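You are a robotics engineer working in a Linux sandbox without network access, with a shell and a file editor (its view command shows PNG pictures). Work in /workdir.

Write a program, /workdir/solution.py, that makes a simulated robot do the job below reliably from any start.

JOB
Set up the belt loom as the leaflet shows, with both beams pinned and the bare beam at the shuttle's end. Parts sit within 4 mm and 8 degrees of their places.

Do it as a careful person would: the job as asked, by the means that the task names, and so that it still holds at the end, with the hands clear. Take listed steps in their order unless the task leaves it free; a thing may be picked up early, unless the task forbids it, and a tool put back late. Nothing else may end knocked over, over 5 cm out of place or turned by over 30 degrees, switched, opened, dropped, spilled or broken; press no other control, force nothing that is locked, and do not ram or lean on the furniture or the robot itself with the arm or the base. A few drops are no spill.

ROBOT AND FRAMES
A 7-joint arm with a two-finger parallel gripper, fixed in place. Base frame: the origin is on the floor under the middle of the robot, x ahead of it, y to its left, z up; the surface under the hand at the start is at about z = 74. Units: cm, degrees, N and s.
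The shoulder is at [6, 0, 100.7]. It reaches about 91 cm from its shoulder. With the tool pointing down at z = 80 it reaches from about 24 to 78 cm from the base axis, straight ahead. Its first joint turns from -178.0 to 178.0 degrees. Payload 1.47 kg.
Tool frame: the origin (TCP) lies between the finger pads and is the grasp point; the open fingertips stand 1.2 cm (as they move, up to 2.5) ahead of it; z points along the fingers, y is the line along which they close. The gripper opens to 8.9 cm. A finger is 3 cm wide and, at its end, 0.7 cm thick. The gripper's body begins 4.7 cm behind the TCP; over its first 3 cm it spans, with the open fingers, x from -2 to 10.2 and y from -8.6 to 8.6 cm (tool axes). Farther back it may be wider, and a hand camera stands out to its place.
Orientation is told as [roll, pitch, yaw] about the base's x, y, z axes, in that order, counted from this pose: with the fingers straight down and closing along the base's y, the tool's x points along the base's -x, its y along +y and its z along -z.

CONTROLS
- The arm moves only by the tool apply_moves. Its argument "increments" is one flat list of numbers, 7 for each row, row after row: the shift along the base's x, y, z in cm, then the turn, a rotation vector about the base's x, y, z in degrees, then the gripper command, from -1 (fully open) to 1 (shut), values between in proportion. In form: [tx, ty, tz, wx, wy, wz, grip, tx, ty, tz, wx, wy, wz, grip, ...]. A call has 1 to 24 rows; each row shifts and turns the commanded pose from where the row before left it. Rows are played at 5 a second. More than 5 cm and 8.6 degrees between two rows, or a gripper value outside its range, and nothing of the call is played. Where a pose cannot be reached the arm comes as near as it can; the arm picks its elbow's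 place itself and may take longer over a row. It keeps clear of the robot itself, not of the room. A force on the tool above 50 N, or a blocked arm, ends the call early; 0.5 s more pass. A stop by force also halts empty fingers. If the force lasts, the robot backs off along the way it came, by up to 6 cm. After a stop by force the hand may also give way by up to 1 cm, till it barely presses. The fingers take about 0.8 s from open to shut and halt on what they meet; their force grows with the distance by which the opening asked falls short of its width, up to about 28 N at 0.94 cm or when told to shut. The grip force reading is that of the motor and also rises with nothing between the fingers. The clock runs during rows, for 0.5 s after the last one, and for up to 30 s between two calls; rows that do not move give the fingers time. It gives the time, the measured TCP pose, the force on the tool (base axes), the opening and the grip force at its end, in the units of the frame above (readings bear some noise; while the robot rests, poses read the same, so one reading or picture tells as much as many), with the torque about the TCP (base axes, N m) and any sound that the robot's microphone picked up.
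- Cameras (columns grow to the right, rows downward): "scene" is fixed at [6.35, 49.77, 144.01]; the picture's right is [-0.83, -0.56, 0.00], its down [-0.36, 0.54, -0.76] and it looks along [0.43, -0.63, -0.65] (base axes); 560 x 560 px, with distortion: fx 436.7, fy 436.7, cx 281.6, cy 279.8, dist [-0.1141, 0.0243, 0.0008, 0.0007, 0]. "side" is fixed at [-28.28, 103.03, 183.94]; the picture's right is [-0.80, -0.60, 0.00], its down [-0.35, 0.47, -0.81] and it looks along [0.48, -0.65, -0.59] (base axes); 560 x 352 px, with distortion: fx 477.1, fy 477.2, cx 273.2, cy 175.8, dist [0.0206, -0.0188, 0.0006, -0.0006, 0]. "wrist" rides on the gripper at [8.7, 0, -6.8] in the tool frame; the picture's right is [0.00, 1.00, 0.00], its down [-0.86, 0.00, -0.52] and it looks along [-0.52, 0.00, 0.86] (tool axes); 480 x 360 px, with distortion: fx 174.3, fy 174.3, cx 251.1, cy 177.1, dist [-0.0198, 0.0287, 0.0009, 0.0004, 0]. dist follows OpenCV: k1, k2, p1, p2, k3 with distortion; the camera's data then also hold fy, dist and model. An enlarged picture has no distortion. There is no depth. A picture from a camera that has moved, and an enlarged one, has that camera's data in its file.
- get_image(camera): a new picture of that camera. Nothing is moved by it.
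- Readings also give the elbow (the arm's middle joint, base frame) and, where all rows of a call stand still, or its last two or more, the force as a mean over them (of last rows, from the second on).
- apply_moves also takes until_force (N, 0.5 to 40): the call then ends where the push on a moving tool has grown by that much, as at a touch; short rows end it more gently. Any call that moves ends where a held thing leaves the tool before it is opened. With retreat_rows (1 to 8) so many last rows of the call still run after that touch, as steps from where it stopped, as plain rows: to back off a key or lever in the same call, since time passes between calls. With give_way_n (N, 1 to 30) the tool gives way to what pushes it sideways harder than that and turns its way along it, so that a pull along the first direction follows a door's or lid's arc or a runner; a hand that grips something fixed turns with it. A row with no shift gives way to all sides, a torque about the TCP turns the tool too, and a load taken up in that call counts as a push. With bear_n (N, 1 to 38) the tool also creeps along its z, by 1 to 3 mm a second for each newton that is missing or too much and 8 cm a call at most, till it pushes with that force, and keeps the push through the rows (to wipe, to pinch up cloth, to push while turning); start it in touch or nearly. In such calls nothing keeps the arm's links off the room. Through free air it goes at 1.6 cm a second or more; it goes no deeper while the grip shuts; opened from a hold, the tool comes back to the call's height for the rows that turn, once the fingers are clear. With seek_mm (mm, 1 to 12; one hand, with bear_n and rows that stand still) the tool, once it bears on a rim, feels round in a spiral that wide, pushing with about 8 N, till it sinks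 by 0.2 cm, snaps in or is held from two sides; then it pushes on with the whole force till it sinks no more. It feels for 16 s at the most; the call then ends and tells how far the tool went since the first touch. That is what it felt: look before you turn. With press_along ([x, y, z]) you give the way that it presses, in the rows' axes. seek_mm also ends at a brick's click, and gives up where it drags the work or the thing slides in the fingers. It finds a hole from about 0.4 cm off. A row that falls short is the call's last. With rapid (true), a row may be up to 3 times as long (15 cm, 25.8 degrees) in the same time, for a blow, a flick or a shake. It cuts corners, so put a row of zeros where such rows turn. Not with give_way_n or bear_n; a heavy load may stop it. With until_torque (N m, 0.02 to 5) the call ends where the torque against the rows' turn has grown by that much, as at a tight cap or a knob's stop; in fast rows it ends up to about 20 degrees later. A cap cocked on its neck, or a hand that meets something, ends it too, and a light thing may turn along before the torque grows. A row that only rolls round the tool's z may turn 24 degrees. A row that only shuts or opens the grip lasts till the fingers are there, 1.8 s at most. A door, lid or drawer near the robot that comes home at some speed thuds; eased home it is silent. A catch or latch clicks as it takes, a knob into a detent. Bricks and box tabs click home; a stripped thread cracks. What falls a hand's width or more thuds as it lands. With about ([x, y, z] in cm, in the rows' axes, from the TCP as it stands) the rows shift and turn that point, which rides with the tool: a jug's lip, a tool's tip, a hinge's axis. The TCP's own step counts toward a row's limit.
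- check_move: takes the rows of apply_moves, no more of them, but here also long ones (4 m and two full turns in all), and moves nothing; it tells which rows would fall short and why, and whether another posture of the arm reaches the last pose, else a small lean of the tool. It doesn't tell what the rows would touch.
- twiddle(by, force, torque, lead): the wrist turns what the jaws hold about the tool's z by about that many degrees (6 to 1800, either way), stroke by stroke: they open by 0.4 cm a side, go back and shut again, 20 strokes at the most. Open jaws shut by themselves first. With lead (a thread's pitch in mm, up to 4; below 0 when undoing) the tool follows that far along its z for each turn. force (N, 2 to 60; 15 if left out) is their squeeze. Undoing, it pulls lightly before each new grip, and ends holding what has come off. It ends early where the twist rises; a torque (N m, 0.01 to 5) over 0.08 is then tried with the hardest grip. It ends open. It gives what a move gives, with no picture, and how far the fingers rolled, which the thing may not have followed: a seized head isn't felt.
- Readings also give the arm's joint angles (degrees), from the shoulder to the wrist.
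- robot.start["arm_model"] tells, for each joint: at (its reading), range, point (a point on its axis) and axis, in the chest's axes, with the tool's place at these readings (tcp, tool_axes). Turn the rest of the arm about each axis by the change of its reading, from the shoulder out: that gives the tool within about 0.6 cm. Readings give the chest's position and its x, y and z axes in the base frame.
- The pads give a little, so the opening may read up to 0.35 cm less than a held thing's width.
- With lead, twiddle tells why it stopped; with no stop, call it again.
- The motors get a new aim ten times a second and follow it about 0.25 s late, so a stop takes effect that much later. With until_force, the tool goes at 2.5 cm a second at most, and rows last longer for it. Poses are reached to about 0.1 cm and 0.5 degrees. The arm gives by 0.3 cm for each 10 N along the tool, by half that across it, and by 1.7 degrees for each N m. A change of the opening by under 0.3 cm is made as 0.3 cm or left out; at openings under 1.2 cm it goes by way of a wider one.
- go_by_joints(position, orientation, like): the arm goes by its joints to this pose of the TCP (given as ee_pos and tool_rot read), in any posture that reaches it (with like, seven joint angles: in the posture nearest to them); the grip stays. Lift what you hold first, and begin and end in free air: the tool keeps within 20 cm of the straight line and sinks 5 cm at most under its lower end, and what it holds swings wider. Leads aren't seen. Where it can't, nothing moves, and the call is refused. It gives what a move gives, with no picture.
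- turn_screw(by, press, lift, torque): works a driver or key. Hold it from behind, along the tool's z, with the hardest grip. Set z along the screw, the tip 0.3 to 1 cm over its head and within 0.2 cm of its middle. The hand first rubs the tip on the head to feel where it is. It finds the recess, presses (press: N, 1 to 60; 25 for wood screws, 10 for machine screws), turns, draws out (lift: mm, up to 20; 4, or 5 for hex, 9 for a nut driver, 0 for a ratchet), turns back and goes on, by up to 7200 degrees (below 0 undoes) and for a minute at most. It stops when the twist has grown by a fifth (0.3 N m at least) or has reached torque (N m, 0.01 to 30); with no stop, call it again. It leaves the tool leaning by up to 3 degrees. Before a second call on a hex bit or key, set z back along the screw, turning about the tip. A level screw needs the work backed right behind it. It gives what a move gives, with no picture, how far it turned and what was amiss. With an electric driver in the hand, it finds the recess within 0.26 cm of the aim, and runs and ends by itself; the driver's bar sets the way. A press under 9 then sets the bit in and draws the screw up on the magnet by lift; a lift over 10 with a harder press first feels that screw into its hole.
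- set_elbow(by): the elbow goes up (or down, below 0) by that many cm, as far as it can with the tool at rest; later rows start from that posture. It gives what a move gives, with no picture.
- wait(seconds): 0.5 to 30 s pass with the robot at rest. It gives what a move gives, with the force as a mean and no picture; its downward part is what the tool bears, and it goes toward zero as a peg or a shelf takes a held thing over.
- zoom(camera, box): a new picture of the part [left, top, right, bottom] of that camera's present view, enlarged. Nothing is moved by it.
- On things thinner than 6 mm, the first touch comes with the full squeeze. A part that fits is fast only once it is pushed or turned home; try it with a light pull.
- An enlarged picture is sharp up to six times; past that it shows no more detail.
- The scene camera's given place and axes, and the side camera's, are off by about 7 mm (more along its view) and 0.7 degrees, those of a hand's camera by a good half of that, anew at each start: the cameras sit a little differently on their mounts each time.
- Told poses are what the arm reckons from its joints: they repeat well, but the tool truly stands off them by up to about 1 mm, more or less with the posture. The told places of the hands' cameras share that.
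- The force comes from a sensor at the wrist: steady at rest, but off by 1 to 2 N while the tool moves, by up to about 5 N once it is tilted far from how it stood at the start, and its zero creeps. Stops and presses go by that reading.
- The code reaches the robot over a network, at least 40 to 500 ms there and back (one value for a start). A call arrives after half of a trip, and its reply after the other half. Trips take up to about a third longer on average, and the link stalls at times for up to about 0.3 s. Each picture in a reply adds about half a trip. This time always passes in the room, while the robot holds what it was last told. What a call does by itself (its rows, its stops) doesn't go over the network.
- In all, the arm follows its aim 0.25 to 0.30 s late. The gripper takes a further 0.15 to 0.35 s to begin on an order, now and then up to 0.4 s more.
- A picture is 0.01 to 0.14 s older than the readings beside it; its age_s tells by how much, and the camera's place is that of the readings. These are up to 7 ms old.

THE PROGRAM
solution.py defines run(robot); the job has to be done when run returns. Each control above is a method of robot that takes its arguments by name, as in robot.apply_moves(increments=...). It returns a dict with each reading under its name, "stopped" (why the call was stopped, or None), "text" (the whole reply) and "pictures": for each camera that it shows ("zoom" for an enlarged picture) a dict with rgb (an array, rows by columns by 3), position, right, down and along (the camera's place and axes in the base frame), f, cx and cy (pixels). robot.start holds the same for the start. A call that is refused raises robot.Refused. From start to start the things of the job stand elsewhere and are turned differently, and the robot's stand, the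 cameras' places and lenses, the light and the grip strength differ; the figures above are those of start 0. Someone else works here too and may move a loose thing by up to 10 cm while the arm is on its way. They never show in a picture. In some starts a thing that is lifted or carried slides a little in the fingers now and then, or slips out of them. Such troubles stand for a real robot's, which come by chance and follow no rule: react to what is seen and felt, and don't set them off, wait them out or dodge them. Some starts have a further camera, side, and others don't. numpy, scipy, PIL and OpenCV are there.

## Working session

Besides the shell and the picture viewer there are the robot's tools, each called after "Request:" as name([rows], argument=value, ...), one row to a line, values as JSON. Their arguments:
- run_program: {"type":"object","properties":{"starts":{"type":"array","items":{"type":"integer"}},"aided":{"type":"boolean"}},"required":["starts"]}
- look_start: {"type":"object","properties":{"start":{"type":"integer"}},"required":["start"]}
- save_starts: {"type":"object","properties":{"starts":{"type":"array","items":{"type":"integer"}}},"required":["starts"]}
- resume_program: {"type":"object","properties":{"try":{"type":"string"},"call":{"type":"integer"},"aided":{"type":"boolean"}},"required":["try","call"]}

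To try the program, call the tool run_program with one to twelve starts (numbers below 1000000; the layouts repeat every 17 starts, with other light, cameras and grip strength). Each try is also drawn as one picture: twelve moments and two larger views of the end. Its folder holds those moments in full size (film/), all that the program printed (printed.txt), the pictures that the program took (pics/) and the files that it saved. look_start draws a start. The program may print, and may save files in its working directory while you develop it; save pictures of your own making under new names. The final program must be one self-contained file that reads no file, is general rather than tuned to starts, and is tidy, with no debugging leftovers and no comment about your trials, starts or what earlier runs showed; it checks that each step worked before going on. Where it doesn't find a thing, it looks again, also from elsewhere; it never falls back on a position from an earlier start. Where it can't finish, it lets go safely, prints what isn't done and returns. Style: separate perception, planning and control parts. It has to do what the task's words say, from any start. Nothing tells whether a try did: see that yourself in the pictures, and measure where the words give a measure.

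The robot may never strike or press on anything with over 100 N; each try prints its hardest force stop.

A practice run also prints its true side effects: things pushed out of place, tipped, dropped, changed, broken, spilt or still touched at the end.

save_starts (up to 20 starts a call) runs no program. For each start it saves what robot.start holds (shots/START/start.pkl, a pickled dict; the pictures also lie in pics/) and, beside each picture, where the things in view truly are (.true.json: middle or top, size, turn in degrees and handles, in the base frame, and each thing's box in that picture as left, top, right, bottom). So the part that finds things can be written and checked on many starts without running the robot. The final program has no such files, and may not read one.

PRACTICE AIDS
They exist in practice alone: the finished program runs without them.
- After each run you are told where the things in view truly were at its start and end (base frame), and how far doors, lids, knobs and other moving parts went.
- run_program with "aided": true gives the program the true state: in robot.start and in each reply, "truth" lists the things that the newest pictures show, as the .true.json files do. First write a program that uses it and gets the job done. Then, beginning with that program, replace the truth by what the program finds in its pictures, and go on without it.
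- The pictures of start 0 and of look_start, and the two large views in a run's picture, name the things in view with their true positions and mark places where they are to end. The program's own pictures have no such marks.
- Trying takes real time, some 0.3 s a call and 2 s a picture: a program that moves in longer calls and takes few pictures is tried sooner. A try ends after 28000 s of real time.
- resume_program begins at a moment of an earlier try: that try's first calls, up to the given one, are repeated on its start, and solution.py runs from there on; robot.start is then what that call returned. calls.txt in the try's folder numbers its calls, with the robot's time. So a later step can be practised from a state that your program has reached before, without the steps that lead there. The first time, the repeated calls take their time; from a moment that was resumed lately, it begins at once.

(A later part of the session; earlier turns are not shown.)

```bash
cd /workdir && cat src/00_head.py src/10_kit.py
```

```text
"""Sets up the belt loom in the leaflet's order.

Units are centimetres, degrees and newtons; a pose is a 4 x 4 matrix. The file has five parts:
geometry, the kit (shapes and places), perception, planning and control.
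"""
import itertools
from collections import namedtuple
from functools import cached_property, lru_cache

import cv2
import numpy as np
from scipy import ndimage
from scipy.linalg import block_diag
from scipy.spatial.transform import Rotation


# ======================================================================================
# Geometry
# ======================================================================================

UP = np.array([0.0, 0.0, 1.0])


def frame(at=(0, 0, 0), turn=(0, 0, 0)):
    """The pose at a point, turned by a rotation vector."""
    pose = np.eye(4)
    pose[:3, :3] = cv2.Rodrigues(np.radians(np.array(turn, float)))[0]
    pose[:3, 3] = at
    return pose


def yawed(angle):
    return frame(turn=(0, 0, angle))


def raised(pose, height):
    return frame((0, 0, height)) @ pose


def nudged(pose, step):
    """The pose shifted by step[:3] and turned about its own origin by step[3:]."""
    moved = frame(turn=step[3:]) @ pose
    moved[:3, 3] = pose[:3, 3] + step[:3]
    return moved


def difference(pose, other):
    """The step that nudges other onto pose."""
    turn = Rotation.from_matrix(pose[:3, :3] @ other[:3, :3].T).as_rotvec(degrees=True)
    return np.r_[pose[:3, 3] - other[:3, 3], turn]


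def inverse(pose):
    back = np.eye(4)
    back[:3, :3] = pose[:3, :3].T
    back[:3, 3] = -pose[:3, 3] @ pose[:3, :3]
    return back


def carry(pose, points):
    return points @ pose[:3, :3].T + pose[:3, 3]


def length(vectors):
    return np.sqrt(np.einsum('...i,...i', vectors, vectors))


def unit(vectors):
    return vectors / np.maximum(length(vectors), 1e-12)[..., None]


def angle_between(a, b):
    return np.degrees(np.arccos(np.clip(unit(a) @ unit(b), -1, 1)))


def rectangle(half_x, half_y, cut=0.0):
    if cut:
        half = [[half_x - cut, -half_y], [half_x, cut - half_y],
                [half_x, half_y - cut], [half_x - cut, half_y]]
    else:
        half = [[half_x, -half_y], [half_x, half_y]]
    return np.vstack([half, np.negative(half)]).astype(float)


def circle(radius):
    angles = np.linspace(0, 2 * np.pi, 24, endpoint=False)
    return 1.003 * radius * np.c_[np.cos(angles), np.sin(angles)]


class Solid:
    """A convex solid lofted through outlines, given as (height, outline) from bottom to top.

    Without a material it stands for the chamfered mouth of a hole, which only shows its rims.
    """

    def __init__(self, material, outlines, pose=np.eye(4)):
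        self.material = material
        rings = np.array([carry(pose, np.c_[ring, np.full(len(ring), z)]) for z, ring in outlines])
        self.rings = rings
        self.corners = rings.reshape(-1, 3)
        following = np.roll(rings, -1, axis=1)
        sides = unit(np.cross(following[:-1] - rings[:-1], rings[1:] - rings[:-1]))
        cap = np.broadcast_to(pose[:3, 2], (1,) + rings.shape[1:])
        if material is None:
            faces = np.concatenate([-sides, cap])
            edges = [[rings], [following], [faces], [faces]]
        else:
            faces = np.concatenate([-cap, sides, cap])
            edges = [[rings, rings[:-1]], [following, rings[1:]],
                     [faces[:-1], sides], [faces[1:], np.roll(sides, 1, axis=1)]]
        self.edges = [np.concatenate(column).reshape(-1, 3) for column in edges]
        self.normals = np.vstack([sides.reshape(-1, 3), -pose[:3, 2], pose[:3, 2]])
        anchors = np.vstack([rings[:-1].reshape(-1, 3), rings[0, 0], rings[-1, 0]])
        self.offsets = np.sum(self.normals * anchors, axis=1)
        self.centre = self.corners.mean(axis=0)
        self.radius = length(self.corners - self.centre).max()

    def hides(self, points, eye, skin=0.03):
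        """Which of the points lie in the solid or behind it, as seen from the eye."""
        hidden = length(np.cross(unit(points - eye), self.centre - eye)) < self.radius
        if hidden.any():
            start = points[hidden] @ self.normals.T - self.offsets + skin
            end = self.normals @ eye - self.offsets + skin
            with np.errstate(all='ignore'):
                crossing = start / (start - end)
            enters = np.where(start > 0, np.where(end > 0, 2, crossing), 0).max(axis=1)
            leaves = np.where((start <= 0) & (end > 0), crossing, 1).min(axis=1)
            hidden[hidden] = enters < leaves
        return hidden

    def gap(self, points):
        """How far outside the solid each point lies at the least."""
        return (points @ self.normals.T - self.offsets).max(axis=1)

    def skin(self, spacing):
        """Points spread over the surface."""
        def divided(start, end):
            count = int(np.ceil(length(end - start).max() / spacing))
            return np.linspace(start, end, count + 1)

        ends = [np.broadcast_to(ring.mean(axis=0), ring.shape) for ring in self.rings[[0, -1]]]
        rings = [ends[0], *self.rings, ends[1]]
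        points = np.vstack([divided(ring, np.roll(ring, -1, axis=0)).reshape(-1, 3)
                            for lower, upper in zip(rings, rings[1:])
                            for ring in divided(lower, upper)])
        points = np.vstack([self.corners, points])
        cells = np.round(points / spacing).astype(int)
        return points[np.unique(cells, axis=0, return_index=True)[1]]


def box(material, x, y, z, pose=np.eye(4)):
    """A box between the given limits."""
    outline = rectangle(abs(x[1] - x[0]) / 2, abs(y[1] - y[0]) / 2) + [np.mean(x), np.mean(y)]
    return Solid(material, [(min(z), outline), (max(z), outline)], pose)


def slab(material, half_x, half_y, half_z, cut=0.0, chamfer=0.1, at=(0, 0, 0)):
    """A block with a chamfered top and, if wanted, cut corners."""
    full = rectangle(half_x, half_y, cut)
    top = rectangle(half_x - chamfer, half_y - chamfer, cut and cut - 0.586 * chamfer)
    return Solid(material, [(-half_z, full), (half_z - chamfer, full), (half_z, top)], frame(at))


def roller(material, radius, start, end, chamfer=0.0, height=0.0):
    """A cylinder along y."""
    start, end = sorted((start, end))
    rings = [(start + chamfer, circle(radius)), (end - chamfer, circle(radius))]
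    if chamfer:
        rings = [(start, circle(radius - chamfer)), *rings, (end, circle(radius - chamfer))]
    return Solid(material, rings, frame((0, 0, height), (-90, 0, 0)))


def mouth(throat, rim, at, depth=0.12):
    return Solid(None, [(-depth, throat), (0, rim)], frame(at))


class Shape:
    """A union of convex solids, with points sampled along their edges."""

    def __init__(self, solids, spacing=0.15):
        self.solids = [solid for solid in solids if solid.material is not None]
        self.corners = np.vstack([solid.corners for solid in self.solids])
        self.radius = length(self.corners).max()
        self.materials = {solid.material for solid in self.solids}
        start, end, left, right = map(np.vstack, zip(*(solid.edges for solid in solids)))
        counts = np.maximum(1, np.round(length(end - start) / spacing).astype(int))
        edge = np.repeat(np.arange(len(start)), counts)
        share = np.concatenate([(np.arange(count) + 0.5) / count for count in counts])
        self.points = start[edge] + share[:, None] * (end - start)[edge]
        self.spans = ((end - start) / counts[:, None])[edge]
        self.faces = left[edge], right[edge]
        self.on_rim = np.all(left == right, axis=1)[edge]
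        self.crease = np.sqrt(np.clip(1 - np.sum(left * right, axis=1), 0, 1))[edge]
        self.crease[self.on_rim] = 1
        self.made_of = np.repeat([solid.material or 0 for solid in solids],
                                 [len(solid.edges[0]) for solid in solids])[edge]

    @cached_property
    def skin(self):
        """Points spread over the surface, and the material at each."""
        skins = [solid.skin(0.4) for solid in self.solids]
        materials = [solid.material for solid in self.solids]
        return np.vstack(skins), np.repeat(materials, [len(skin) for skin in skins])

    def hides(self, points, eye):
        hidden = np.zeros(len(points), bool)
        for solid in self.solids:
            hidden[~hidden] = solid.hides(points[~hidden], eye)
        return hidden

    def gap(self, points):
        return np.min([solid.gap(points) for solid in self.solids], axis=0)

    def edges_seen_from(self, eye):
        """The edge points that show from the eye, and how plainly each should show (0 to 1)."""
        towards = unit(eye - self.points)
        left, right = (np.sum(towards * normals, axis=1) > 0 for normals in self.faces)
        plainness = np.where(left != right, 1.0, left * self.crease * (self.crease > 0.25))
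        seen = np.flatnonzero(plainness)
        lifted = self.points[seen] + 0.6 * self.on_rim[seen, None] * towards[seen]
        seen = seen[~self.hides(lifted, eye)]
        return seen, plainness[seen]



# ======================================================================================
# The kit: what the things look like, how they rest, how they are held and where they go
# ======================================================================================

TABLE_TOP = 74.0
FINGERTIP = 2.5
UPRIGHT = (0, 0, 0)
PAINT, OAK, WALNUT, GREY, WHITE, RED, GREEN, BRASS, ANY = (1 << bit for bit in range(9))


def post_shape(height):
    top = height / 2
    prong = [(top - 2.2, rectangle(0.29, 1.1)), (top - 0.3, rectangle(0.29, 1.1)),
             (top, rectangle(0.15, 1.1))]
    return Shape([box(OAK, (-1.24, 1.24), (-1.1, 1.1), (1.6 - top, top - 2.2)),
                  box(OAK, (-0.8, 0.8), (-0.8, 0.8), (-top, 1.6 - top)),
                  *(Solid(OAK, prong, frame((x, 0, 0))) for x in (-0.95, 0.95))])


def beam_shape(drum):
    solids = list(drum)
    for side in (-1, 1):
        solids += [roller(OAK, 0.6, side * 3.4, side * 6.2),
                   slab(OAK, 1.2, 1.4, 1.2, at=(0, side * 7.6, 0)),
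                   mouth(circle(0.45), circle(0.6), (0, side * 7.8, 1.2), 0.15)]
    return Shape(solids)


def warp_drum():
    return [roller(RED, 1.12, -0.9, 0.9),
            *(roller(material, 1.12, side * start, side * end) for side in (-1, 1)
              for material, start, end in ((ANY, 0.9, 2.15), (RED, 2.15, 3.4)))]


def rod_shape():
    return Shape([*(roller(OAK, 0.72, side * 6.2, side * 7.3, 0.15) for side in (-1, 1)),
                  *(roller(OAK, 0.4, side * 3.2, side * 6.2) for side in (-1, 1)),
                  roller(ANY, 0.72, -3.2, 3.2)])


def pin_shape():
    shaft = [(-4.3, circle(0.2)), (-3.9, circle(0.4)), (2.5, circle(0.4))]
    head = [(2.5, circle(0.8)), (3.9, circle(0.8)), (4.3, circle(0.6))]
    return Shape([Solid(BRASS, head), Solid(BRASS, shaft)])


def shuttle_shape():
    return Shape([roller(GREEN, 0.8, -2.8, 2.8, height=0.37),
                  slab(OAK, 1.4, 5.0, 0.9, 0.6, 0.2, (0, 0, -0.26))])


def sockets(xs, ys):
    return [mouth(rectangle(0.835, 0.835), rectangle(0.952, 0.952), (x, y, 1.3))
            for x in xs for y in ys]


def base_shape():
    return Shape([slab(WALNUT, 16.5, 9.5, 1.3, 0.5),
                  *sockets((-13.5, -2.5, 13.5), (-4.8, 4.8)),
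                  *(mouth(circle(0.49), circle(0.612), (x, -7.8, 1.3)) for x in (-13.5, 13.5)),
                  mouth(rectangle(1.49, 5.09, 0.65), rectangle(1.615, 5.22, 0.73), (5.5, 0, 1.3))])


def leaflet_shape():
    return Shape([box(WHITE, (-21, 21), (-14.85, 14.85), (-0.03, 0.03), frame(turn=(60, 0, 0)))], 0.5)


class Kind:
    """A sort of thing.

    rests: the turns by which it may lie on a flat top.
    lookalikes: the turns of its own after which it looks nearly the same.
    symmetry: the smallest turn about its own z after which it looks just the same.
    """

    def __init__(self, name, shape, count=1, rests=(UPRIGHT,), lookalikes=(), symmetry=180):
        self.name, self.shape, self.count = name, shape, count
        self.palette = sum(shape.materials - {ANY})
        self.rests = [frame(turn=turn) for turn in rests]
        self.lookalikes = [frame(turn=turn) for turn in (UPRIGHT, *lookalikes)]
        self.twins = np.array([yawed(angle) for angle in range(0, 360, symmetry)])

    def resting(self, turn, surface=TABLE_TOP):
        """The height of its middle where it lies on a surface, turned like that."""
        return surface - (self.shape.corners @ turn[2, :3]).min()

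    def twin_nearest(self, pose, other):
        """Of the poses that look like this one, the one that is turned most like the other."""
        twins = pose @ self.twins
        return twins[np.argmax(np.sum(twins[:, :3, :3] * other[:3, :3], axis=(1, 2)))]

    def mismatch(self, pose, other):
        """The distance and the angle between two poses of it."""
        step = difference(self.twin_nearest(pose, other), other)
        return length(step[:3]), length(step[3:])


def post_kind(name, height, count):
    return Kind(name, post_shape(height), count, [UPRIGHT, (90, 0, 0), (0, 90, 0)],
                [(0, 0, 90), (180, 0, 0), 180 * unit(np.array([1, 1, 0]))])


def beam_kind(name, drum):
    return Kind(name, beam_shape(drum), 1, [UPRIGHT, (0, 90, 0)], [(0, 90, 0), (0, -90, 0)])


BASE = Kind('loom base', base_shape(), symmetry=360)
LEAFLET = Kind('leaflet', leaflet_shape(), symmetry=360)
POST_RACK = Kind('post rack', Shape([slab(GREY, 8.5, 5.5, 1.3, 0.2), *sockets((-6, 0, 6), (-3, 3))]))
PIN_RACK = Kind('pin rack', Shape([slab(GREY, 4.25, 8.5, 1.8, 0.2)]))
RED_BEAM = beam_kind('red warp beam', warp_drum())
BARE_BEAM = beam_kind('bare beam', [roller(OAK, 1.04, -3.4, 3.4, 0.15)])
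SHUTTLE = Kind('shuttle', shuttle_shape(), 1, [UPRIGHT, (0, 90, 0)])
ROD = Kind('heddle rod', rod_shape())
TALL_POST = post_kind('tall post', 11.6, 2)
SHORT_POST = post_kind('short post', 7.6, 4)
PIN = Kind('pin', pin_shape(), 2, [(86.5, 0, 0)], symmetry=3)
STANDS = (BASE, POST_RACK, PIN_RACK)
PARTS = (RED_BEAM, BARE_BEAM, SHUTTLE, ROD, TALL_POST, SHORT_POST, PIN)
KINDS = (BASE, LEAFLET, POST_RACK, PIN_RACK, *PARTS)

# A place that a stand has for a part, in the stand's frame.
Berth = namedtuple('Berth', 'stand kind pose')
LOOM = [Berth(BASE, SHUTTLE, frame((5.5, 0, 1.86))),
        *(Berth(BASE, SHORT_POST, frame((x, y, 3.5))) for x in (-13.5, 13.5) for y in (-4.8, 4.8)),
        *(Berth(BASE, TALL_POST, frame((-2.5, y, 5.5))) for y in (-4.8, 4.8)),
        Berth(BASE, RED_BEAM, frame((-13.5, 0, 5.7))),
        Berth(BASE, BARE_BEAM, frame((13.5, 0, 5.7))),
        *(Berth(BASE, PIN, frame((x, -7.8, 4.4))) for x in (-13.5, 13.5)),
        Berth(BASE, ROD, frame((-2.5, 0, 9.5)))]
RACKED = [*(Berth(POST_RACK, kind, frame((x, y, z), (0, 0, yaw)))
            for kind, z in ((SHORT_POST, 3.5), (TALL_POST, 5.5))
            for x in (-6, 0, 6) for y in (-3, 3) for yaw in (0, 90)),
          *(Berth(PIN_RACK, PIN, frame((x, y, 3.1))) for x in (-2.5, 2.5) for y in (-3, 3)),
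          *(Berth(PIN_RACK, ROD, frame((x, 0, 2.15))) for x in (-1.5, 1.5))]

# How a part is held and put in. holds: where the pads may meet it (y and z in its own frame) and
# depths: how far the fingertips may reach past that point, both best first. widths: its width for
# each turn of the hand about the part's z. tilts and rolls: how the hand may lean about and across
# the closing line. entry: how far above its seat it first meets the loom. drop: how far above its
# seat it is let go.
Handling = namedtuple('Handling', 'holds depths widths tilts rolls entry drop')
SLIGHT_TILTS = (0, 8, 16, 24, 32)
ALL_TILTS = (0, 10, 20, 30, 45, 60, 75, 90)


def across(width):
    return {90: width, 270: width}


def along(*places):
    return [(y, 0) for y in places]


def post_handling(top):
    return Handling([(0, top - 2.8), (0, top - 1.9), (0, top - 1.1)], (1.3, 0.6, -0.2),
                    {0: 2.2, 180: 2.2, **across(2.48)}, ALL_TILTS, (0,), 1.6, 0)


def beam_handling(width):
    return Handling(along(0, 1.8, -1.8), (0.85, 0.3), across(width), SLIGHT_TILTS, (0, 12, 45), 2.8, 0)


HANDLING = {
    SHUTTLE: Handling(along(0, 1.5, -1.5, 3, -3), (0.45, 0.1), across(2.8), SLIGHT_TILTS, (0,), 0.6, 0.1),
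    SHORT_POST: post_handling(3.8),
    TALL_POST: post_handling(5.8),
    RED_BEAM: beam_handling(2.24),
    BARE_BEAM: beam_handling(2.08),
    PIN: Handling([(0, 3.4)], (0.8, 0.2, -0.6), dict.fromkeys(range(0, 360, 15), 1.6), ALL_TILTS, (0,), 6.8, 0.45),
    ROD: Handling(along(0, 1.5, -1.5), (0.55, 0.3, 0.05), across(1.44), SLIGHT_TILTS, (0,), 2.5, 0)}


@lru_cache(maxsize=None)
def fingers(opening):
    """The two fingers with their knuckles, in the tool's frame."""
    def section(side, thickness):
        return rectangle(1.55, thickness / 2) + [0, side * (opening + thickness) / 2]

    knuckle = 5.4 - 0.14 * opening
    pieces = ([(1.0, 0.7), (FINGERTIP, 0.7)], [(-1.5, 1.4), (1.0, 1.4)],
              [(-9.0, knuckle), (-3.8, knuckle), (-1.5, 1.4)])
    return Kind('fingers', Shape([Solid(ANY, [(z, section(side, thickness)) for z, thickness in piece])
                                  for side in (-1, 1) for piece in pieces], 5.0))


PALM = np.vstack([solid.skin(1.0) for solid in (
    Solid(ANY, [(-30, rectangle(4.5, 5.5, 2)), (-7.5, rectangle(4.5, 5.5, 2)), (-4.3, rectangle(2.5, 5.5, 1))]),
    box(ANY, (-6.3, -3.4), (-2.2, 2.2), (-13, -7.5)),
    box(ANY, (3, 11.5), (-2.6, 2.6), (-11, -4.3)))])
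```

```bash
cd /workdir && cat src/40_control.py; cat dev/tail.py; cat build.py; cat dev/ed.py; cat dev/load.py
```

```text
# ======================================================================================
# Control
# ======================================================================================

class Setback(Exception):
    """A step did not go as planned."""


class Arm:
    """Moves the tool and the fingers, and takes pictures with the hand camera."""

    def __init__(self, robot):
        self.robot, self.reading = robot, robot.start
        self.full_opening = 8.88
        self.grip = -1.0
        self.camera = Camera(robot.start['pictures']['wrist'], self.tool)

    @property
    def tool(self):
        turn = Rotation.from_euler('xyz', self.reading['tool_rot'], degrees=True)
        return frame(self.reading['ee_pos'], turn.as_rotvec(degrees=True)) @ FINGERS_DOWN

    @property
    def width(self):
        return round(self.reading['width'], 1)

    @property
    def hand(self):
        return Body(fingers(self.width), self.tool)

    def play(self, steps, **options):
        """Play rows of steps. Tells whether all of them ran."""
        for first in range(0, len(steps), 24):
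            rows = [float(value) for step in steps[first:first + 24] for value in (*step, self.grip)]
            self.reading = self.robot.apply_moves(increments=rows, **options)
            if self.reading['stopped']:
                note('stopped', self.reading['stopped'], self.reading['force'], self.tool)  # DEV
                return False
        return True

    def move(self, pose, pace=3.0, **options):
        """Go straight to a pose, at so many centimetres a row."""
        step = difference(pose, self.tool)
        count = int(max(length(step[:3]) / pace, length(step[3:]) / 7)) + 1
        return self.play([step / count] * count, **options)

    def settle(self, pose, tolerance=0.03):
        """Go to a pose, correcting for the friction in the joints until the tool stands over it."""
        for _ in range(8):
            self.move(pose, 0.5)
            if length(difference(pose, self.tool)[:2]) < tolerance:
                break
        note('settle', _, difference(self.tool, pose))  # DEV

    def swing(self, pose, posture):
        turn = Rotation.from_matrix((pose @ FINGERS_DOWN.T)[:3, :3]).as_euler('xyz', degrees=True)
        self.reading = self.robot.go_by_joints(position=pose[:3, 3].tolist(), orientation=turn.tolist(),
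                                               like=posture.tolist())
        if self.reading['stopped']: note('swing stopped', self.reading['stopped'])  # DEV
        return not self.reading['stopped']

    def open_to(self, width):
        self.grip = float(np.clip(1 - 2 * width / self.full_opening, -1, 1))
        self.play([np.zeros(6)])

    def look(self, points=None):
        """A view of the points, or else of all that lies in front of the fingers."""
        if points is None:
            points = carry(self.tool, np.array([[16, -26, 26], [16, 26, 26], [-22, 0, 26]]))
        reply = self.robot.zoom(camera='wrist', box=self.camera.box_round(points, self.tool))
        return View(self.camera, reply['pictures']['zoom'])


class Job:
    """Builds the loom part by part, checking each step and starting it afresh after a setback."""

    PATIENCE = 6

    def __init__(self, robot):
        self.robot, self.arm, self.bench = robot, Arm(robot), Bench()
        self.linkage = Linkage(robot.start)
        self.planner = Planner(self.linkage, self.bench)
        self.surveys = 0
        self.held = self.grip = None

    # Getting about

    def load(self):
        """Points on the hand and on what it holds, in the tool's frame."""
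        points = hand_points(self.arm.width)
        if self.held:
            points = np.vstack([points, carry(inverse(self.grip.pose), self.held.shape.skin[0])])
        return points

    def check_hold(self):
        if self.held and self.arm.width < self.grip.width - 0.6:
            name, self.held = self.held.kind.name, None
            raise Setback(f'the {name} slipped out of the fingers')

    def insist(self, arrived):
        self.check_hold()
        if not arrived:
            raise Setback('the arm was stopped on its way')

    def travel(self, pose):
        """Go up, across above everything, and down to the pose."""
        lifted, over = self.planner.route(self.arm.tool, pose, self.load())
        posture = self.linkage.posture(over)
        if posture is None:
            raise Setback('a pose is out of reach')
        if length(difference(lifted, self.arm.tool)[:3]) > 0.5:
            self.insist(self.arm.move(lifted))
        self.insist(self.arm.swing(over, posture))
        if length(difference(pose, over)[:3]) > 0.1:
            self.insist(self.arm.move(pose))

    def views_from(self, poses, points=None):
        views = []
        for pose in poses:
            self.travel(pose)
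            views.append(self.arm.look(points))
        return views

    # Looking

    def survey(self):
        """Look over the whole table, again from elsewhere while a part is missing."""
        self.arm.open_to(self.arm.full_opening)
        views = []
        for _ in range(3):
            views += self.views_from(survey_poses(self.surveys))
            self.surveys += 1
            if self.bench.bodies or self.bench.calibrate(views):
                self.bench.survey(views)
            show('survey', views[-9:], self.bench.bodies, [])  # DEV
            if not set(self.bench.missing()) & {BASE, *PARTS}:
                break

    def loom_views(self):
        base = self.bench.base
        corners = carry(base.pose, base.shape.corners)
        self.arm.open_to(self.arm.full_opening)
        return self.views_from(self.planner.viewpoints(base.centre + 3 * UP), np.vstack([corners, corners + 6 * UP]))

    def look_at(self, *bodies):
        return self.arm.look(np.vstack([carry(body.pose, body.shape.corners) for body in bodies]))

    # Picking

    def pick(self, plan):
        part, grip = plan.part, plan.grip
        self.arm.open_to(grip.width + plan.pick_slack)
        planned = part.pose @ grip.pose
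        self.travel(raised(planned, HOVER))
        tips = carry(planned, hand_points(self.arm.width))[:, 2].min()
        above = min(carry(part.pose, part.shape.corners)[:, 2].max() + 0.8 - tips, HOVER - 1)
        for height in (above, 0.5):
            if not self.bench.inspect(part, [self.look_at(part)], [self.arm.hand]):
                raise Setback(f'the {part.kind.name} is no longer where it was')
            part.pose = part.kind.twin_nearest(part.pose, planned @ inverse(grip.pose))
            tool = part.pose @ grip.pose
            if length(difference(tool, planned) * (1, 1, 1, 0.1, 0.1, 0.1)) > 1:
                raise Setback(f'the {part.kind.name} lies otherwise than it seemed')
            options = {'pace': 1.5} if height == above else {'pace': 0.5, 'until_force': 5}
            self.insist(self.arm.move(raised(tool, height), **options))
        self.arm.settle(raised(tool, 0.5), 0.08)
        if not self.arm.move(tool, 0.15, until_force=4):
            self.arm.move(raised(self.arm.tool, 0.08))
        note('at pick', difference(self.arm.tool, tool), self.arm.reading['force'], self.arm.reading['joint angles'])  # DEV
        self.arm.open_to(0)
        note('shut', self.arm.reading['width'], self.arm.reading['force'])  # DEV
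        if abs(self.arm.width - grip.width) > 0.4:
            self.arm.open_to(grip.width + plan.pick_slack)
            raise Setback(f'the fingers did not get the {part.kind.name}')
        self.bench.bodies.remove(part)
        miss = (inverse(tool) @ self.arm.tool)[:3, 3]
        self.held, self.grip = part, grip._replace(pose=grip.pose @ frame(miss * (1, 0, 1)))
        self.insist(self.arm.move(raised(self.arm.tool, 3.5), 0.7))

    # Placing

    def sight(self, plan):
        """Fit the base and the held part in the same views; give the part's goal as seen from here."""
        part, hand = self.held, self.arm.hand
        part.pose = hand.pose @ inverse(self.grip.pose)
        entering = Body(part.kind, raised(plan.goal, HANDLING[part.kind].entry - 1.5))
        views = [self.look_at(part, entering)]
        goal = plan.goal
        if plan.berth:
            views.append(self.look_at(self.bench.base))
            if not self.bench.refit_base(views, [part, hand]):
                raise Setback('the base is no longer where it was')
            goal = part.kind.twin_nearest(self.bench.base.pose @ plan.berth.pose, goal)
        if not self.bench.refit_held(part, views[:1], hand):
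            raise Setback(f'the {part.kind.name} cannot be made out between the fingers')
        self.grip = self.grip._replace(pose=inverse(part.pose) @ hand.pose)
        mouth_goal = goal
        if plan.berth and part.kind is PIN:
            beam = min(self.bench.all(RED_BEAM, BARE_BEAM), key=lambda body: length(body.centre - goal[:3, 3]))
            before = beam.pose  # DEV
            Fit(views, {beam: spread_about(beam.pose, beam, (0.05, 0.15, 0.03, 0.1, 3, 0.4))},
                self.bench.bodies + [part, hand]).search(0.5).refine(0.15, 0.08, 0.04, 0.04)
            note('beam', difference(beam.pose, before), inverse(self.bench.base.pose) @ beam.pose, support(beam, views, self.bench.bodies + [part, hand]))  # DEV
            holes = carry(beam.pose, np.array([[0, -7.8, 1.2], [0, 7.8, 1.2]]))
            hole = holes[np.argmin(length(holes - goal[:3, 3]))]
            mouth_goal = frame((hole - goal[:3, 3]) * (1 - UP)) @ goal
        show('sight', views, self.bench.bodies + [part], [hand])  # DEV
        note('sight', difference(part.pose, mouth_goal), self.arm.reading['force'])  # DEV
        return mouth_goal @ self.grip.pose, goal @ self.grip.pose

    def place(self, plan):
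        handling = HANDLING[self.held.kind]
        self.travel(raised(plan.goal @ self.grip.pose, handling.entry + 2))
        entering, seated = self.sight(plan)
        for _ in range(5):
            self.insist(self.arm.move(raised(entering, handling.entry + 0.5), 0.5))
            entering, seated = self.sight(plan)
            self.arm.settle(raised(entering, handling.entry + 0.2))
            if self.arm.move(raised(entering, handling.entry - 0.45), 0.12, until_force=3):
                note('entered', difference(self.arm.tool, entering), self.arm.reading['force'])  # DEV
                self.arm.move(raised(seated, handling.drop), 0.25, until_force=5)
            self.check_hold()
            note('lowered', difference(self.arm.tool, seated), self.arm.reading['force'], self.arm.reading['torque'])  # DEV
            if self.arm.tool[2, 3] - seated[2, 3] < handling.drop + 0.2:
                return
            self.sight(plan)  # DEV
        raise Setback(f'the {self.held.kind.name} does not go in')

    def let_go(self, slack):
        part, self.held = self.held, None
        part.pose = self.arm.tool @ inverse(self.grip.pose)
        self.bench.bodies.append(part)
        self.arm.open_to(self.grip.width + slack)
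        self.arm.move(raised(self.arm.tool, HOVER), 1.5)

    def check(self, plan):
        part, hand = plan.part, self.arm.hand
        views = [self.look_at(part)]
        if plan.berth:
            views.append(self.look_at(self.bench.base))
            part.pose = part.kind.twin_nearest(self.bench.base.pose @ plan.berth.pose, part.pose)
            self.bench.refit_base(views, [hand])
        seen = self.bench.inspect(part, views, [hand], (0.1, 0.1, 0.3, 1.5, 1.5, 1.5))
        note('check', inverse(self.bench.base.pose) @ part.pose)  # DEV
        if not seen:
            self.bench.bodies.remove(part)
        if not seen or (plan.berth and not self.bench.occupant(plan.berth)):
            raise Setback(f'the {part.kind.name} does not sit where it was put')

    # The whole job

    def open_berths(self):
        return [berth for berth in LOOM if not self.bench.occupant(berth)]

    def next_step(self):
        kind = self.open_berths()[0].kind
        fitted = [self.bench.occupant(berth) for berth in LOOM]
        plan = self.planner.plan([berth for berth in self.open_berths() if berth.kind is kind],
                                 [part for part in self.bench.all(kind) if part not in fitted])
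        if plan is NO_PLAN:
            raise Setback(f'no {kind.name} was found that the hand can get at')
        note('==== plan', kind.name, plan.cost, plan.part.pose @ plan.grip.pose, plan.goal @ plan.grip.pose, plan.pick_slack, plan.place_slack, bool(plan.berth))  # DEV
        self.pick(plan)
        self.place(plan)
        self.let_go(plan.place_slack)
        self.check(plan)

    def work(self):
        self.survey()
        self.bench.calibrate(self.loom_views())
        setbacks = 0
        while self.open_berths() and setbacks < 3:
            try:
                self.next_step()
            except Setback as setback:
                note('SETBACK', setback)  # DEV
                setbacks += 1
                if self.held:
                    self.let_go(1)
                self.arm.move(raised(self.arm.tool, HOVER))
                self.survey()


def run(robot):
    Job(robot).work()

# ---- dev
import os,time,pickle,warnings,traceback
warnings.filterwarnings('ignore',message='Gimbal')
cv2.setNumThreads(1)
_log=open('log.txt','w'); _S={'n':0,'job':None,'t0':time.time()}; os.makedirs('dbg',exist_ok=True)
def fmt(a):
    if isinstance(a,np.ndarray) and a.shape==(4,4): return '[%.2f %.2f %.2f|%.1f %.1f %.1f]'%(*a[:3,3],*Rotation.from_matrix(a[:3,:3]).as_euler('xyz',degrees=True))
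    if isinstance(a,(float,np.floating)) or (isinstance(a,np.ndarray) and a.ndim==0): return '%.2f'%a
    if isinstance(a,(np.ndarray,tuple,list)): return '('+' '.join(fmt(x) for x in a)+')'
    return str(a)
def note(tag,*a):
    j=_S['job']; print('%.0f'%(j.arm.reading['t'] if j else 0),tag,*map(fmt,a),file=_log,flush=True)
def show(tag,views,bodies,screens):
    _S['n']+=1; note('show',_S['n'],tag); cam=views[0].camera
    pk=lambda bs:[(b.kind.name if b.kind.name!='fingers' else _S['job'].arm.width,b.pose) for b in bs]
    pickle.dump(dict(views=[(cv2.imencode('.png',v.rgb)[1],v.focal,v.middle,v.pose) for v in views],cam=(cam.pose,cam.paint),bodies=pk(bodies),screens=pk(screens),tool=_S['job'].arm.tool),open('dbg/%03d_%s.pkl'%(_S['n'],tag),'wb'))
_init=Job.__init__
def _i(s,r): _init(s,r); _S['job']=s
Job.__init__=_i
_run=run
def run(robot):
    try: _run(robot)
    except Exception: traceback.print_exc(file=_log); print(traceback.format_exc()[-300:])
    note('END real %.0f cpu %.0f'%(time.time()-_S['t0'],time.process_time()))
import glob,sys
s=''.join(open(f).read() for f in sorted(glob.glob('/workdir/src/*.py')))
if 'final' in sys.argv: s=''.join(l for l in s.splitlines(True) if not l.rstrip().endswith('# DEV'))
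else:
    s+=open('/workdir/dev/tail.py').read()
    for a in sys.argv[1:]: s+=open(a).read()
open('/workdir/solution.py','w').write(s); compile(s,'solution.py','exec'); print(len(s.splitlines()),'lines')
def sub(f,a,b,n=1):
    f='/workdir/'+f; s=open(f).read(); assert s.count(a)>=1,('missing',a[:60]); assert n!=1 or s.count(a)==1,('many',a[:60]); open(f,'w').write(s.replace(a,b))
def span(f,a,z,b):
    f='/workdir/'+f; s=open(f).read(); i=s.index(a); j=s.index(z,i+1) if z else len(s); open(f,'w').write(s[:i]+b+s[j:])
H,K,P,PL,C='src/00_head.py','src/10_kit.py','src/20_perception.py','src/30_planning.py','src/40_control.py'
import glob,pickle,time,sys,os
os.environ.setdefault('OPENBLAS_NUM_THREADS','1'); os.environ.setdefault('OMP_NUM_THREADS','1')
sys.path.insert(0,'/workdir')
for _f in sorted(glob.glob('/workdir/src/*.py')): exec(compile(open(_f).read(),_f,'exec'))
cv2.setNumThreads(1)
from mont import mont
from PIL import Image
def fmt(a):
    if isinstance(a,np.ndarray) and a.shape==(4,4): return '[%.2f %.2f %.2f|%.1f %.1f %.1f]'%(*a[:3,3],*Rotation.from_matrix(a[:3,:3]).as_euler('xyz',degrees=True))
    if isinstance(a,(float,np.floating)): return '%.2f'%a
    if isinstance(a,(np.ndarray,tuple,list)): return '('+' '.join(fmt(x) for x in a)+')'
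    return str(a)
VERB=set(os.environ.get('V','').split(','))
import warnings; warnings.filterwarnings('ignore',message='Gimbal')
def note(tag,*a):
    if tag in VERB or tag=='!': print(tag,*map(fmt,a))
BYNAME={k.name:k for k in KINDS}
def overlay(view,bodies,screens=None,z=2):
    im=cv2.resize(view.rgb,None,fx=z,fy=z,interpolation=cv2.INTER_CUBIC)
    for b in bodies:
        t=Trace(b,view,bodies if screens is None else screens,.04)
        if t.count:
            o,c=t.nearest_edges()
            for p,oo,cc in zip(t.pixels,o,c): cv2.circle(im,tuple(int(round(a)) for a in (p+.5)*z-.5),1 if z>1 else 0,(0,255,0) if cc>0 and abs(oo)<t.reach/2 else (255,0,255),-1)
    return Image.fromarray(im)
def matpic(view):
    im=view.rgb//3
    for m,c in {PAINT:(0,70,90),GREY:(130,130,200),WHITE:(255,255,255),WALNUT:(255,60,160),BRASS:(255,255,0),OAK:(255,160,0),RED:(255,0,0),GREEN:(0,255,0)}.items(): im[(view.materials&m)>0]=c
    return Image.fromarray(im)
```

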